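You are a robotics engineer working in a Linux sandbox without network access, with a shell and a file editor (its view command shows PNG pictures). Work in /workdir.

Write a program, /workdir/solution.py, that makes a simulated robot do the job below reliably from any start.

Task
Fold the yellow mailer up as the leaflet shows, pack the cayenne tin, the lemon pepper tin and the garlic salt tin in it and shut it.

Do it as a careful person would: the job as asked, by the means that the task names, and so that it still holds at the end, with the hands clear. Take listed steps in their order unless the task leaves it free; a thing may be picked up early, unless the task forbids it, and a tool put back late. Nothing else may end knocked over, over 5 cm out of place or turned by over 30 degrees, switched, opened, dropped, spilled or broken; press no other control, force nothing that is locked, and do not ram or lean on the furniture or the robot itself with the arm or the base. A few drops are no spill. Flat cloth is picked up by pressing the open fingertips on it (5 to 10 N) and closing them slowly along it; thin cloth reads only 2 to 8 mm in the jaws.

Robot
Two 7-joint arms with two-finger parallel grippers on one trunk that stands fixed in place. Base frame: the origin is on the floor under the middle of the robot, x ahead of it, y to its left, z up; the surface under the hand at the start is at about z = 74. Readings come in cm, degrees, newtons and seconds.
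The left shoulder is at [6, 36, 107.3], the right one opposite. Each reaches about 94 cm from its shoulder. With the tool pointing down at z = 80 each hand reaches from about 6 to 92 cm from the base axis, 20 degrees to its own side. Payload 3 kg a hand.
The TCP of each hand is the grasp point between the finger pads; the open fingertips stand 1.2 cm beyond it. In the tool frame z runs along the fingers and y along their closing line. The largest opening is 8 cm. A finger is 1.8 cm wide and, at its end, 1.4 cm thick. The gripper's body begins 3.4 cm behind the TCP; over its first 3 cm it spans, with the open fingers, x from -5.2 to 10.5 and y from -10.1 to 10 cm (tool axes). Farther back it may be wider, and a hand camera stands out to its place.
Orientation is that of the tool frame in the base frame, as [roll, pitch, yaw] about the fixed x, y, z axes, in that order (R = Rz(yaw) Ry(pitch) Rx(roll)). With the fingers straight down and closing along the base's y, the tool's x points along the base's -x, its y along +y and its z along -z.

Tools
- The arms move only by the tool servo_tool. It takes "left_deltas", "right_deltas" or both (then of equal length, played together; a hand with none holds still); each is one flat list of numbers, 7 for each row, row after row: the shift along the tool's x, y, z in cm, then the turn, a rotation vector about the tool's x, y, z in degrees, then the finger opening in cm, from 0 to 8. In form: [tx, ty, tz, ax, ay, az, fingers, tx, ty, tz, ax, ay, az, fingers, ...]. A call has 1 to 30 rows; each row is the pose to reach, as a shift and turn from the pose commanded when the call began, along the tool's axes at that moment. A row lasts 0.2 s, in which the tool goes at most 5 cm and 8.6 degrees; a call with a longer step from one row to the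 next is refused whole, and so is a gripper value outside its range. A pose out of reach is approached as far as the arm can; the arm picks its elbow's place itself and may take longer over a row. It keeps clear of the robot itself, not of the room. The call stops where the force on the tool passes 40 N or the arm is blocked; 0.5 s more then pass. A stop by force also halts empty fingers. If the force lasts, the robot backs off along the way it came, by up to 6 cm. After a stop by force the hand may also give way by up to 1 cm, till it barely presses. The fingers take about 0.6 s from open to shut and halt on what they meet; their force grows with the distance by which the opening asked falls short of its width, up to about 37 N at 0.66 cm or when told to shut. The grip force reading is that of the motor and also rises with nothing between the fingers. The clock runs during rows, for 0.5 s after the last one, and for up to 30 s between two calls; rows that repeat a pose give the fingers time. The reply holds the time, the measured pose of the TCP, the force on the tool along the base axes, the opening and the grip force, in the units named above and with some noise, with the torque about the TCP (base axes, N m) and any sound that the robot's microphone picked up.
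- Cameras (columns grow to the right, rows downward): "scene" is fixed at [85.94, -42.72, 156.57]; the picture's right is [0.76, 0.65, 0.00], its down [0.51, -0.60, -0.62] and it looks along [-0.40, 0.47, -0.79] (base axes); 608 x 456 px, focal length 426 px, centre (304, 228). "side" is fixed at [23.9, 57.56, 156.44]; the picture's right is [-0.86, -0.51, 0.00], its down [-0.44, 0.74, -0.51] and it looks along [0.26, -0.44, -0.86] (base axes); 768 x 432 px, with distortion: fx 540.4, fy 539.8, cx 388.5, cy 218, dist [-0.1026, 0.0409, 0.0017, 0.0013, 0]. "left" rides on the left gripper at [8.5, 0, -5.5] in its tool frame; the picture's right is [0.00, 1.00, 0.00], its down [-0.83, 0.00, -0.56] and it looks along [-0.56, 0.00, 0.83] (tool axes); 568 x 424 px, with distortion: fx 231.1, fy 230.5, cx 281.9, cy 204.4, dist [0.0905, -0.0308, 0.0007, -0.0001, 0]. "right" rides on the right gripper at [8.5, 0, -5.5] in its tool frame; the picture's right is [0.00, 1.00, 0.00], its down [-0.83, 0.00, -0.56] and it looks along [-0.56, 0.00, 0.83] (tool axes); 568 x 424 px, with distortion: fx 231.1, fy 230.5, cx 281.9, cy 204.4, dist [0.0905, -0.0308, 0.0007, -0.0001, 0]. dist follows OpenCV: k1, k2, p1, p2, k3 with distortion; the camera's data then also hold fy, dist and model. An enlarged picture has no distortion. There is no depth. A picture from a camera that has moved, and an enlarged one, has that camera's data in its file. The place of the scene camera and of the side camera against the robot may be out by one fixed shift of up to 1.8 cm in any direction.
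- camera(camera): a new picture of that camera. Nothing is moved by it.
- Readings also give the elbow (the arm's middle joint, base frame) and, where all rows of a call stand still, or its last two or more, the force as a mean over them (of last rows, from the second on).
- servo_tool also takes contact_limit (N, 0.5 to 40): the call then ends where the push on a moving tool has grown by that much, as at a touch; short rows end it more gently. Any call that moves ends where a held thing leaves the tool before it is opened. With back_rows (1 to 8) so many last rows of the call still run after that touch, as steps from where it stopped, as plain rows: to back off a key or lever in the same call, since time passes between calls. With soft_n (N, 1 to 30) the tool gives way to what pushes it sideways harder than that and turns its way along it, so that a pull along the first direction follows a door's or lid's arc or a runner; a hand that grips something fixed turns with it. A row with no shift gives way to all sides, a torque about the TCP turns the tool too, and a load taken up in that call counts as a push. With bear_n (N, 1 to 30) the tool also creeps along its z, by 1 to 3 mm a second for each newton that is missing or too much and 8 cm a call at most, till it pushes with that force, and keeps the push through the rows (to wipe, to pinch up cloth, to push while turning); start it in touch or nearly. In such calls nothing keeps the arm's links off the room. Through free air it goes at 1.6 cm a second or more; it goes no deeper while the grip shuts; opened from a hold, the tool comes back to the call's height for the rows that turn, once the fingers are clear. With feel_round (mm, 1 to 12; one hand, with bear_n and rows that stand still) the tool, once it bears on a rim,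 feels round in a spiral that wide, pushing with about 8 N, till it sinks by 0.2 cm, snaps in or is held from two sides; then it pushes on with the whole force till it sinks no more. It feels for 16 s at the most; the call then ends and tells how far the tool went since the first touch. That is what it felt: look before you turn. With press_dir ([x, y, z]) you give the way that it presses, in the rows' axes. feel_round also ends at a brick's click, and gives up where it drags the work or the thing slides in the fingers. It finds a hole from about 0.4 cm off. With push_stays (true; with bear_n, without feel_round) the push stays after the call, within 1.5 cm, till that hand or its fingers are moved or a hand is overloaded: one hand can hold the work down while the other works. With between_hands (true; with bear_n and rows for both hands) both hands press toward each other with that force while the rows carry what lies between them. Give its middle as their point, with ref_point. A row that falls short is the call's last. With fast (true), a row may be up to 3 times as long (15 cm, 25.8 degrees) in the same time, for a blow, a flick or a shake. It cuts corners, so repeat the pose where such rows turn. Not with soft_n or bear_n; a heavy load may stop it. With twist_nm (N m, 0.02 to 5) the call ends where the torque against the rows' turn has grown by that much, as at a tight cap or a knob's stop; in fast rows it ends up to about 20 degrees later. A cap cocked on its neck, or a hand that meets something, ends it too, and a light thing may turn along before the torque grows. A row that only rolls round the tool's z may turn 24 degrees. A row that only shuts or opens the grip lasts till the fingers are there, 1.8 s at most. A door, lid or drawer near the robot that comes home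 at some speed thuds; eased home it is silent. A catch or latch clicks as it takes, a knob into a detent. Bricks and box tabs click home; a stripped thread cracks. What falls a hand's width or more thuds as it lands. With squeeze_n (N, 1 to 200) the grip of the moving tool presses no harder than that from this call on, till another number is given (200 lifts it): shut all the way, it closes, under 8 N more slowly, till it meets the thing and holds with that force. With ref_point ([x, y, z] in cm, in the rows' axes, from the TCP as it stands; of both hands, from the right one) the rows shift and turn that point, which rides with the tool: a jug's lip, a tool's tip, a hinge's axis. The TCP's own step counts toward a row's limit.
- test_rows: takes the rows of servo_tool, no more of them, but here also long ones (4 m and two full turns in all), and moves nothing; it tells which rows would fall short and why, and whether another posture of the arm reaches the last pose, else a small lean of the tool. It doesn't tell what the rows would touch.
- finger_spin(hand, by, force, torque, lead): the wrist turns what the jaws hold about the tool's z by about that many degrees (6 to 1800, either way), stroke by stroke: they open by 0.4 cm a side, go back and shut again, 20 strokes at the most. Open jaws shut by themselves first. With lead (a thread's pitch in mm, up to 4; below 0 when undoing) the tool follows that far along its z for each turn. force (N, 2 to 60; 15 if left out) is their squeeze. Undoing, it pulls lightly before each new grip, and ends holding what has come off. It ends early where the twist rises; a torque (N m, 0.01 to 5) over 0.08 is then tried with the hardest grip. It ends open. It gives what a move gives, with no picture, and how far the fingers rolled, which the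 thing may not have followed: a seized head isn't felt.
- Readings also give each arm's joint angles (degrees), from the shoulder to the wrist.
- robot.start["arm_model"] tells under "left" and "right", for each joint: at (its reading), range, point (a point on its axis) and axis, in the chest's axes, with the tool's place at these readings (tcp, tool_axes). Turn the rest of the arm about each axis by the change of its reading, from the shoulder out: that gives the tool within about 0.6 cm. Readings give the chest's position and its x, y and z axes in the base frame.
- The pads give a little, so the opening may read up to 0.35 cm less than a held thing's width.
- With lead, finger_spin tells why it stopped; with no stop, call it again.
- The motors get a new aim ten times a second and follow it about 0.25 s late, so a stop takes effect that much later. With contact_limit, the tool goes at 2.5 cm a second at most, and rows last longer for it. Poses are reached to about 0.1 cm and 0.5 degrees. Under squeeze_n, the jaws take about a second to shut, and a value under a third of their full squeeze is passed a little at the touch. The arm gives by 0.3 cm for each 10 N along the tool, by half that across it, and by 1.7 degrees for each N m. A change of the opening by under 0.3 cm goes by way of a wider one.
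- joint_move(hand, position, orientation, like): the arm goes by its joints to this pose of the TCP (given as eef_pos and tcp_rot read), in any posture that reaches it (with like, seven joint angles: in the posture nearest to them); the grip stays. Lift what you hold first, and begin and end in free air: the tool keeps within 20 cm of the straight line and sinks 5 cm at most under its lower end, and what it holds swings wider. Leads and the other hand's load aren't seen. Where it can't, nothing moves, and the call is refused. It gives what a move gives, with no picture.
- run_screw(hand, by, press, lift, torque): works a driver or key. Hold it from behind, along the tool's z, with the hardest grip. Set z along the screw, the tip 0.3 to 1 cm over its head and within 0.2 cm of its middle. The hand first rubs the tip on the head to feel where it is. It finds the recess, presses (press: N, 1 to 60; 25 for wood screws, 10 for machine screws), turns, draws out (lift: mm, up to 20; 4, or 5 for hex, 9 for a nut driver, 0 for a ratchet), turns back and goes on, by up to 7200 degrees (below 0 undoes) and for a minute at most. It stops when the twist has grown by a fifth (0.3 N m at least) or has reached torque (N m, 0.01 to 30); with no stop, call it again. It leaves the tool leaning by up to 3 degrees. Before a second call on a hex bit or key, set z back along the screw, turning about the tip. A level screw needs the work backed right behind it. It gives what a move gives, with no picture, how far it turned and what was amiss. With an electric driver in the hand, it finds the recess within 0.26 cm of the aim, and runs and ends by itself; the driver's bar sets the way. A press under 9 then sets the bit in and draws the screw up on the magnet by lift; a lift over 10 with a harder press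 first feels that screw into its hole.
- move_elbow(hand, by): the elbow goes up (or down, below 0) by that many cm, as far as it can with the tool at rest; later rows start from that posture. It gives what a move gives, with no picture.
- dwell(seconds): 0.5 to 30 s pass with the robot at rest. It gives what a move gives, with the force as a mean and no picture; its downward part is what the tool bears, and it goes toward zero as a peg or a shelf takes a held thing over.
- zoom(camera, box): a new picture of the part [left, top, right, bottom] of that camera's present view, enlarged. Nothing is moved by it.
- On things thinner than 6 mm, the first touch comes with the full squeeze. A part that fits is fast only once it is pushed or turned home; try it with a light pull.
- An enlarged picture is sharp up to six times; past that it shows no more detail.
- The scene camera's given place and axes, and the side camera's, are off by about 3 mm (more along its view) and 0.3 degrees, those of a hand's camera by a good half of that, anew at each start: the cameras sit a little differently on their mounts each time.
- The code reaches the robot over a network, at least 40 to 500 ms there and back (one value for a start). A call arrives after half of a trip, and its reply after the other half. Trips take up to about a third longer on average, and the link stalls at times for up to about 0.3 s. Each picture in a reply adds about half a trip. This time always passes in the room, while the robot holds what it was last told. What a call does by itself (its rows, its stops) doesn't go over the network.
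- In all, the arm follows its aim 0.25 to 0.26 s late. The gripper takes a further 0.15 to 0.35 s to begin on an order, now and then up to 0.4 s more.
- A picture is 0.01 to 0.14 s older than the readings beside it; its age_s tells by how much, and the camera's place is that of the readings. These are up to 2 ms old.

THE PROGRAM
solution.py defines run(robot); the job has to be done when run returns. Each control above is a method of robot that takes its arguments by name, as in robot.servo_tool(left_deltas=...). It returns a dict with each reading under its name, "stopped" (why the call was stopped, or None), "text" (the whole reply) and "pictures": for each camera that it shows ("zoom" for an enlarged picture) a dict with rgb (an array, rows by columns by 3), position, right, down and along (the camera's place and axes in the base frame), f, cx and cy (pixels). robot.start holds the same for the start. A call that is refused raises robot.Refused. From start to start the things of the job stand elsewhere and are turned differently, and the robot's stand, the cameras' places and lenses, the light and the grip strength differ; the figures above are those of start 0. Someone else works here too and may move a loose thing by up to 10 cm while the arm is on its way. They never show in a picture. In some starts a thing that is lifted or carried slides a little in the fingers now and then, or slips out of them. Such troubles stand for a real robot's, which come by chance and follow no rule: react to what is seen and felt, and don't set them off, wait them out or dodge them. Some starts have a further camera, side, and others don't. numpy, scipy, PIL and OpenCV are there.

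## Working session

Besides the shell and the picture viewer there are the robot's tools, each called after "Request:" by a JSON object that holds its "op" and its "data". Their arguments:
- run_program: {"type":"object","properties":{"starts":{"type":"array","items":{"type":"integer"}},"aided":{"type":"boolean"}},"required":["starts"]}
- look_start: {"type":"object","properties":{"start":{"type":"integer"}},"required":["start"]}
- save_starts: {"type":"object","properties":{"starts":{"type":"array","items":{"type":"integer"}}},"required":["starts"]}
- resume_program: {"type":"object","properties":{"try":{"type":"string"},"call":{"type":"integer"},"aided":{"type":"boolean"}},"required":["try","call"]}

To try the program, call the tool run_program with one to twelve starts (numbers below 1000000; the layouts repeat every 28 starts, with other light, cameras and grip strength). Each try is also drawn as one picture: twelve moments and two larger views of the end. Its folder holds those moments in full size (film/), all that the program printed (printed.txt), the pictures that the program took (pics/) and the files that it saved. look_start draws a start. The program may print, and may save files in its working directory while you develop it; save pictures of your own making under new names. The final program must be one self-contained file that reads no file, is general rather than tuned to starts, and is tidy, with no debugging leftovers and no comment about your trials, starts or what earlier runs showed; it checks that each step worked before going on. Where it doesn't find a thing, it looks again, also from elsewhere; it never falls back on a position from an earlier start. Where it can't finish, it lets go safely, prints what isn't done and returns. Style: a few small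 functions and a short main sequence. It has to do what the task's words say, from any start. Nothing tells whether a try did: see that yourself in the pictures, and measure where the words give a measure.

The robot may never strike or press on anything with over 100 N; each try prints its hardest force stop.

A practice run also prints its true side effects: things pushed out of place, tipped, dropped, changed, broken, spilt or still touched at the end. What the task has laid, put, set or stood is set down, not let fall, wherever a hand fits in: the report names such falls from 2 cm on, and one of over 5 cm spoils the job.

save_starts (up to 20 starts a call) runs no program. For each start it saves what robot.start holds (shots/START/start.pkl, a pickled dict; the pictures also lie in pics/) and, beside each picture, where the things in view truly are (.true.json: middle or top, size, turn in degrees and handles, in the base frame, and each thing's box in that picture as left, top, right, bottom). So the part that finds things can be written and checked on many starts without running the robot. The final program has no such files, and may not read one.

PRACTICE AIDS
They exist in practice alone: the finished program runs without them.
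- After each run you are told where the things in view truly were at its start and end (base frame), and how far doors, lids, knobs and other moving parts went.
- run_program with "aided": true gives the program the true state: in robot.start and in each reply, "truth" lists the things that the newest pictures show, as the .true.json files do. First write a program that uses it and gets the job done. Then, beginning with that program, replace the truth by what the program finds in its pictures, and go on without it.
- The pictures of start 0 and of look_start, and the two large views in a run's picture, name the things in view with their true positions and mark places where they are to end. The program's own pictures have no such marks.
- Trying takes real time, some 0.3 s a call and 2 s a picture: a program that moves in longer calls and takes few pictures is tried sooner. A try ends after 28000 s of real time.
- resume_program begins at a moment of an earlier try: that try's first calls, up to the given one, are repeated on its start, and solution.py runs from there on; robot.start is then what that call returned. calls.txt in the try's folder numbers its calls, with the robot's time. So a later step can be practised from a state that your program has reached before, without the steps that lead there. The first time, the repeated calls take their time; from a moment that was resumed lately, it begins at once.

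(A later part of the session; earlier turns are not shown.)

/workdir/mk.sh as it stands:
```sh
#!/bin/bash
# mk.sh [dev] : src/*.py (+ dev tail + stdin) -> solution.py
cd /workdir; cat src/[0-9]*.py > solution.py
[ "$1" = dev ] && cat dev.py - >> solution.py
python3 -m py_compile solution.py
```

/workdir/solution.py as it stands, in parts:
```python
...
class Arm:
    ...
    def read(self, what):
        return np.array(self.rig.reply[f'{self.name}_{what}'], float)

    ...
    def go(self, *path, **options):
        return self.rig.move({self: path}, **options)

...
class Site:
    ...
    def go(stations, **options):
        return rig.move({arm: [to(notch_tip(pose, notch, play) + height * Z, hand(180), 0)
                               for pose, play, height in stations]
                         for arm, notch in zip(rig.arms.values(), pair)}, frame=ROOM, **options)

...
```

Request:
{"op": "run_program", "data": {"starts": [141,149,145,146], "aided": true}}

```text
start 141: the program ran to its end; ended at 642 s after 343 calls; force stops 0; side effects: none; picture: runs/107_start141/film.png
truly, at the start (base frame, cm): yellow mailer middle [50.5, 23.8, 74.1], turned -121.0 degrees; cayenne tin middle [75.1, -13.7, 75.6], turned 105.0 degrees; yellow mailer inside top [50.8, 23.6, 74.3], turned -121.0 degrees; lemon pepper tin middle [66.8, -15.5, 75.6], turned 100.0 degrees; garlic salt tin middle [58.5, -17.3, 75.6], turned 106.0 degrees; small teal board middle [66.8, -15.5, 74.4], turned 102.0 degrees; yellow mailer left outer wall middle [57.1, 34.8, 74.1], turned to -0.0 degrees (shut 90.0, open 0.0); yellow mailer left wall top middle [58.8, 37.6, 74.1], turned to -0.0 degrees (shut 90.0, open 0.0); yellow mailer left back ear middle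 [63.4, 29.8, 74.1], turned to 0.0 degrees (shut 90.0, open 0.0); yellow mailer left inner wall middle [60.4, 40.3, 74.1], turned to -0.0 degrees (shut 90.0, open 0.0); yellow mailer left front ear middle [49.7, 37.9, 74.1], turned to -0.0 degrees (shut 90.0, open 0.0); yellow mailer back wall middle [57.5, 19.6, 74.1], turned to -0.0 degrees (shut 90.0, open 0.0); yellow mailer left lid wing middle [69.9, 24.8, 74.1], turned to 0.0 degrees (shut 90.0, open 0.0); yellow mailer front wall middle [43.6, 27.9, 74.1], turned to 0.0 degrees (shut 90.0, open 0.0); yellow mailer right lid wing middle [58.7, 6.2, 74.1], turned to 0.0 degrees (shut 90.0, open 0.0); yellow mailer lid middle [64.3, 15.5, 74.1], turned to -0.0 degrees (shut 90.0, open 0.0)
truly, at the end (base frame, cm): yellow mailer middle [49.9, 21.0, 74.1], turned -89.0 degrees; cayenne tin middle [50.6, 14.9, 75.1], turned 1.0 degrees; yellow mailer inside top [50.3, 21.0, 74.3], turned -89.0 degrees; lemon pepper tin middle [50.3, 27.0, 75.1], turned 1.0 degrees; garlic salt tin middle [50.6, 20.9, 75.1], turned 1.0 degrees; yellow mailer right wall top middle [50.0, 11.5, 80.0], turned to 93.3 degrees (shut 90.0, open 0.0); yellow mailer left wall top middle [49.7, 30.5, 80.1], turned to 83.8 degrees (shut 90.0, open 0.0); yellow mailer right front ear middle [46.9, 11.5, 77.2], turned to 89.4 degrees (shut 90.0, open 0.0); yellow mailer right outer wall middle [50.0, 11.2, 77.1], turned to 89.5 degrees (shut 90.0, open 0.0); yellow mailer left front ear middle [46.6, 30.5, 77.2], turned to 89.4 degrees (shut 90.0, open 0.0); yellow mailer right lid wing middle [50.1, 12.3, 77.7], turned to 88.9 degrees (shut 90.0, open 0.0); yellow mailer right inner wall middle [50.0, 11.9, 77.1], turned to 86.0 degrees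 (shut 90.0, open 0.0); yellow mailer left outer wall middle [49.7, 30.9, 77.1], turned to 89.6 degrees (shut 90.0, open 0.0); yellow mailer left inner wall middle [49.7, 30.2, 77.3], turned to 95.5 degrees (shut 90.0, open 0.0); yellow mailer right back ear middle [52.9, 11.6, 76.9], turned to 89.5 degrees (shut 90.0, open 0.0); yellow mailer left lid wing middle [49.8, 29.7, 77.7], turned to 90.7 degrees (shut 90.0, open 0.0)
truly, parts that move: yellow mailer left outer wall turns from 90 (shut) to 0 (open) degrees: -0 at the start, -0 to 90.3 on the way, 89.6 at the end; yellow mailer left wall top turns from 90 (shut) to 0 (open) degrees: -0 at the start, -0.3 to 87.6 on the way, 83.8 at the end; yellow mailer left back ear turns from 90 (shut) to 0 (open) degrees: 0 at the start, -21.9 to 143.3 on the way, 89.5 at the end; yellow mailer left inner wall turns from 90 (shut) to 0 (open) degrees: -0 at the start, -0.4 to 111.5 on the way, 95.5 at the end; yellow mailer left front ear turns from 90 (shut) to 0 (open) degrees: -0 at the start, -0.1 to 168.6 on the way, 89.4 at the end; yellow mailer back wall turns from 90 (shut) to 0 (open) degrees: -0 at the start, -0 to 144.2 on the way, 91.3 at the end; yellow mailer left lid wing turns from 90 (shut) to 0 (open) degrees: 0 at the start, -1.5 to 167.1 on the way, 90.7 at the end; yellow mailer front wall turns from 90 (shut) to 0 (open) degrees: 0 at the start, 0 to 97 on the way, 84.6 at the end
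DONE 641.1
elbow (-36.72, 'overlook') raised 8

start 149: the program ran to its end; ended at 854 s after 463 calls; force stops 0; side effects: none; picture: runs/107_start149/film.png
truly, at the start (base frame, cm): yellow mailer middle [51.6, 18.2, 74.1], turned 68.0 degrees; cayenne tin middle [57.6, -26.4, 75.6], turned 40.0 degrees; yellow mailer inside top [51.3, 18.4, 74.3], turned 68.0 degrees; lemon pepper tin middle [52.4, -19.7, 75.6], turned 35.0 degrees; garlic salt tin middle [47.3, -12.9, 75.6], turned 41.0 degrees; yellow mailer back wall middle [44.1, 21.3, 74.1], turned to -0.0 degrees (shut 90.0, open 0.0); small teal board middle [52.4, -19.7, 74.4], turned 37.0 degrees; yellow mailer right back ear middle [48.8, 32.1, 74.1], turned to 0.0 degrees (shut 90.0, open 0.0); yellow mailer lid middle [36.8, 24.3, 74.1], turned to -0.0 degrees (shut 90.0, open 0.0); yellow mailer right lid wing middle [40.9, 34.4, 74.1], turned to 0.0 degrees (shut 90.0, open 0.0); yellow mailer right outer wall middle [56.5, 30.1, 74.1], turned to -0.0 degrees (shut 90.0, open 0.0); yellow mailer right wall top middle [57.8, 33.1, 74.1], turned to -0.0 degrees (shut 90.0, open 0.0); yellow mailer left back ear middle [39.8, 10.4, 74.1], turned to 0.0 degrees (shut 90.0, open 0.0); yellow mailer front wall middle [59.1, 15.2, 74.1], turned to 0.0 degrees (shut 90.0, open 0.0); yellow mailer tuck flap middle [29.8, 27.2, 74.1], turned to -0.0 degrees (shut 90.0, open 0.0); yellow mailer left lid wing middle [32.7, 14.3, 74.1], turned to 0.0 degrees (shut 90.0, open 0.0)
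truly, at the end (base frame, cm): yellow mailer middle [48.1, 19.6, 74.1], turned -89.0 degrees; cayenne tin middle [48.8, 13.6, 75.1], turned 1.0 degrees; yellow mailer inside top [48.5, 19.6, 74.3], turned -89.0 degrees; lemon pepper tin middle [48.4, 25.6, 75.1], turned 1.0 degrees; garlic salt tin middle [48.5, 19.6, 75.1], turned 1.0 degrees; yellow mailer right wall top middle [48.2, 10.1, 80.0], turned to 91.8 degrees (shut 90.0, open 0.0); yellow mailer left wall top middle [47.9, 29.2, 80.1], turned to 85.0 degrees (shut 90.0, open 0.0); yellow mailer right lid wing middle [47.9, 10.9, 78.8], turned to 90.4 degrees (shut 90.0, open 0.0); yellow mailer right front ear middle [45.0, 10.1, 77.2], turned to 89.4 degrees (shut 90.0, open 0.0); yellow mailer left front ear middle [44.7, 29.1, 77.2], turned to 89.4 degrees (shut 90.0, open 0.0); yellow mailer left lid wing middle [47.6, 28.2, 78.9], turned to 93.3 degrees (shut 90.0, open 0.0); yellow mailer right outer wall middle [48.2, 9.8, 77.1], turned to 89.5 degrees (shut 90.0, open 0.0); yellow mailer right inner wall middle [48.2, 10.5, 77.2], turned to 87.5 degrees (shut 90.0, open 0.0); yellow mailer left outer wall middle [47.9, 29.5, 77.1], turned to 89.5 degrees (shut 90.0, open 0.0); yellow mailer left inner wall middle [47.9, 28.8, 77.2], turned to 94.3 degrees (shut 90.0, open 0.0); yellow mailer right back ear middle [51.1, 10.2, 76.9], turned to 89.4 degrees (shut 90.0, open 0.0)
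truly, parts that move: yellow mailer back wall turns from 90 (shut) to 0 (open) degrees: -0 at the start, -0 to 144.7 on the way, 91.3 at the end; yellow mailer right back ear turns from 90 (shut) to 0 (open) degrees: 0 at the start, -23.2 to 145.7 on the way, 89.4 at the end; yellow mailer lid turns from 90 (shut) to 0 (open) degrees: -0 at the start, -57.7 to 79.4 on the way, 78.3 at the end; yellow mailer right lid wing turns from 90 (shut) to 0 (open) degrees: 0 at the start, 0 to 170.3 on the way, 90.4 at the end; yellow mailer right outer wall turns from 90 (shut) to 0 (open) degrees: -0 at the start, -0 to 90.5 on the way, 89.5 at the end; yellow mailer right wall top turns from 90 (shut) to 0 (open) degrees: -0 at the start, -0 to 92.1 on the way, 91.8 at the end; yellow mailer left back ear turns from 90 (shut) to 0 (open) degrees: 0 at the start, -23.2 to 146.9 on the way, 89.5 at the end; yellow mailer front wall turns from 90 (shut) to 0 (open) degrees: 0 at the start, 0 to 96.1 on the way, 84.1 at the end
HALT 461 the lid would not stay shut
elbow (-38.24, 'overlook') raised 8

start 145: the program ran to its end; ended at 836 s after 453 calls; force stops 2, the hardest at 44 N; side effects: none; picture: runs/107_start145/film.png
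truly, at the start (base frame, cm): yellow mailer middle [43.6, 19.5, 74.1], turned -26.0 degrees; cayenne tin middle [39.0, -8.6, 75.6], turned -139.0 degrees; yellow mailer inside top [43.8, 19.8, 74.3], turned -26.0 degrees; lemon pepper tin middle [44.2, -15.3, 75.6], turned -144.0 degrees; garlic salt tin middle [49.4, -22.0, 75.6], turned -138.0 degrees; yellow mailer back wall middle [47.2, 26.8, 74.1], turned to -0.0 degrees (shut 90.0, open 0.0); yellow mailer lid middle [50.7, 33.9, 74.1], turned to -0.0 degrees (shut 90.0, open 0.0); yellow mailer left back ear middle [36.6, 31.8, 74.1], turned to 0.0 degrees (shut 90.0, open 0.0); yellow mailer left lid wing middle [40.9, 38.7, 74.1], turned to 0.0 degrees (shut 90.0, open 0.0); yellow mailer right back ear middle [57.7, 21.5, 74.1], turned to 0.0 degrees (shut 90.0, open 0.0); yellow mailer right lid wing middle [60.4, 29.2, 74.1], turned to 0.0 degrees (shut 90.0, open 0.0); yellow mailer tuck flap middle [54.0, 40.7, 74.1], turned to -0.0 degrees (shut 90.0, open 0.0); yellow mailer left outer wall middle [32.1, 25.1, 74.1], turned to -0.0 degrees (shut 90.0, open 0.0); yellow mailer right outer wall middle [55.2, 13.9, 74.1], turned to -0.0 degrees (shut 90.0, open 0.0); yellow mailer front wall middle [40.1, 12.2, 74.1], turned to 0.0 degrees (shut 90.0, open 0.0); yellow mailer left wall top middle [29.2, 26.5, 74.1], turned to -0.0 degrees (shut 90.0, open 0.0)
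truly, at the end (base frame, cm): yellow mailer middle [43.6, 21.2, 74.1], turned -77.0 degrees; cayenne tin middle [45.7, 15.1, 75.1], turned -167.0 degrees; yellow mailer inside top [44.0, 21.3, 74.3], turned -77.0 degrees; lemon pepper tin middle [42.9, 27.1, 75.1], turned -167.0 degrees; garlic salt tin middle [44.4, 21.0, 75.1], turned -167.0 degrees; yellow mailer left lid wing middle [42.0, 29.6, 82.0], turned to 93.6 degrees (shut 90.0, open 0.0); yellow mailer left wall top middle [41.4, 30.5, 80.1], turned to 85.1 degrees (shut 90.0, open 0.0); yellow mailer right lid wing middle [45.9, 12.9, 82.0], turned to 91.8 degrees (shut 90.0, open 0.0); yellow mailer right wall top middle [45.8, 12.0, 80.1], turned to 89.6 degrees (shut 90.0, open 0.0); yellow mailer left outer wall middle [41.4, 30.8, 77.1], turned to 89.5 degrees (shut 90.0, open 0.0); yellow mailer left front ear middle [38.3, 29.8, 77.2], turned to 89.4 degrees (shut 90.0, open 0.0); yellow mailer left inner wall middle [41.5, 30.1, 77.2], turned to 94.1 degrees (shut 90.0, open 0.0); yellow mailer right front ear middle [42.7, 11.2, 77.2], turned to 89.4 degrees (shut 90.0, open 0.0); yellow mailer left back ear middle [44.4, 31.2, 77.0], turned to 89.4 degrees (shut 90.0, open 0.0); yellow mailer right outer wall middle [45.9, 11.6, 77.1], turned to 89.5 degrees (shut 90.0, open 0.0); yellow mailer right inner wall middle [45.7, 12.3, 77.2], turned to 89.7 degrees (shut 90.0, open 0.0)
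truly, parts that move: yellow mailer back wall turns from 90 (shut) to 0 (open) degrees: -0 at the start, -0 to 144.9 on the way, 87.6 at the end; yellow mailer lid turns from 90 (shut) to 0 (open) degrees: -0 at the start, -57.6 to 81 on the way, 48.1 at the end; yellow mailer left back ear turns from 90 (shut) to 0 (open) degrees: 0 at the start, -23.7 to 145.6 on the way, 89.4 at the end; yellow mailer left lid wing turns from 90 (shut) to 0 (open) degrees: 0 at the start, -1.5 to 172 on the way, 93.6 at the end; yellow mailer right back ear turns from 90 (shut) to 0 (open) degrees: 0 at the start, -23.7 to 142.9 on the way, 89.4 at the end; yellow mailer right lid wing turns from 90 (shut) to 0 (open) degrees: 0 at the start, 0 to 171.7 on the way, 91.8 at the end; yellow mailer tuck flap turns from 90 (shut) to 0 (open) degrees: -0 at the start, -0.7 to 117.4 on the way, 64.6 at the end; yellow mailer left outer wall turns from 90 (shut) to 0 (open) degrees: -0 at the start, -0 to 90.4 on the way, 89.5 at the end
HALT 451 the lid would not stay shut
elbow (-36.52, 'overlook') raised 10

start 146: the program ran to its end; ended at 885 s after 505 calls; force stops 0; side effects: none; picture: runs/107_start146/film.png
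truly, at the start (base frame, cm): yellow mailer middle [52.0, 25.0, 74.1], turned -64.0 degrees; cayenne tin middle [86.7, -9.2, 75.6], turned 148.0 degrees; yellow mailer inside top [52.3, 25.2, 74.3], turned -64.0 degrees; lemon pepper tin middle [81.8, -16.2, 75.6], turned 143.0 degrees; garlic salt tin middle [76.9, -23.1, 75.6], turned 149.0 degrees; yellow mailer front wall middle [44.7, 21.5, 74.1], turned to 0.0 degrees (shut 90.0, open 0.0); yellow mailer back wall middle [59.3, 28.6, 74.1], turned to -0.0 degrees (shut 90.0, open 0.0); yellow mailer right outer wall middle [57.5, 13.5, 74.1], turned to -0.0 degrees (shut 90.0, open 0.0); yellow mailer right front ear middle [49.9, 11.0, 74.1], turned to -0.0 degrees (shut 90.0, open 0.0); yellow mailer right back ear middle [64.2, 17.9, 74.1], turned to 0.0 degrees (shut 90.0, open 0.0); yellow mailer right wall top middle [59.0, 10.6, 74.1], turned to -0.0 degrees (shut 90.0, open 0.0); yellow mailer left outer wall middle [46.4, 36.6, 74.1], turned to -0.0 degrees (shut 90.0, open 0.0); yellow mailer left front ear middle [39.7, 32.2, 74.1], turned to -0.0 degrees (shut 90.0, open 0.0); yellow mailer left back ear middle [54.0, 39.1, 74.1], turned to 0.0 degrees (shut 90.0, open 0.0); yellow mailer right inner wall middle [60.4, 7.7, 74.1], turned to -0.0 degrees (shut 90.0, open 0.0); yellow mailer lid middle [66.4, 32.0, 74.1], turned to -0.0 degrees (shut 90.0, open 0.0)
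truly, at the end (base frame, cm): yellow mailer middle [49.4, 20.2, 74.1], turned -89.0 degrees; cayenne tin middle [50.0, 14.0, 75.1], turned -179.0 degrees; yellow mailer inside top [49.8, 20.2, 74.3], turned -89.0 degrees; lemon pepper tin middle [50.0, 26.3, 75.1], turned -179.0 degrees; garlic salt tin middle [50.0, 20.2, 75.1], turned -179.0 degrees; yellow mailer right wall top middle [49.5, 10.7, 80.0], turned to 92.2 degrees (shut 90.0, open 0.0); yellow mailer left wall top middle [49.2, 29.8, 80.1], turned to 83.6 degrees (shut 90.0, open 0.0); yellow mailer right lid wing middle [49.2, 11.6, 78.9], turned to 90.9 degrees (shut 90.0, open 0.0); yellow mailer right front ear middle [46.3, 10.7, 77.2], turned to 89.4 degrees (shut 90.0, open 0.0); yellow mailer left lid wing middle [48.9, 28.8, 78.9], turned to 92.1 degrees (shut 90.0, open 0.0); yellow mailer left front ear middle [46.0, 29.7, 77.2], turned to 89.4 degrees (shut 90.0, open 0.0); yellow mailer right outer wall middle [49.5, 10.4, 77.1], turned to 89.5 degrees (shut 90.0, open 0.0); yellow mailer left outer wall middle [49.2, 30.1, 77.1], turned to 89.6 degrees (shut 90.0, open 0.0); yellow mailer right inner wall middle [49.5, 11.1, 77.2], turned to 87.1 degrees (shut 90.0, open 0.0); yellow mailer left inner wall middle [49.2, 29.4, 77.3], turned to 95.7 degrees (shut 90.0, open 0.0); yellow mailer right back ear middle [52.4, 10.8, 76.9], turned to 89.4 degrees (shut 90.0, open 0.0)
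truly, parts that move: yellow mailer front wall turns from 90 (shut) to 0 (open) degrees: 0 at the start, 0 to 95.8 on the way, 84.2 at the end; yellow mailer back wall turns from 90 (shut) to 0 (open) degrees: -0 at the start, -0 to 143.5 on the way, 91.3 at the end; yellow mailer right outer wall turns from 90 (shut) to 0 (open) degrees: -0 at the start, -0 to 90.7 on the way, 89.5 at the end; yellow mailer right front ear turns from 90 (shut) to 0 (open) degrees: -0 at the start, -0 to 172 on the way, 89.4 at the end; yellow mailer right back ear turns from 90 (shut) to 0 (open) degrees: 0 at the start, -19.7 to 143.4 on the way, 89.4 at the end; yellow mailer right wall top turns from 90 (shut) to 0 (open) degrees: -0 at the start, -0.2 to 92.6 on the way, 92.2 at the end; yellow mailer left outer wall turns from 90 (shut) to 0 (open) degrees: -0 at the start, -0 to 90.4 on the way, 89.6 at the end; yellow mailer left front ear turns from 90 (shut) to 0 (open) degrees: -0 at the start, -0.1 to 164.5 on the way, 89.4 at the end
HALT 503 the lid would not stay shut
elbow (-36.07, 'overlook') raised 12
```

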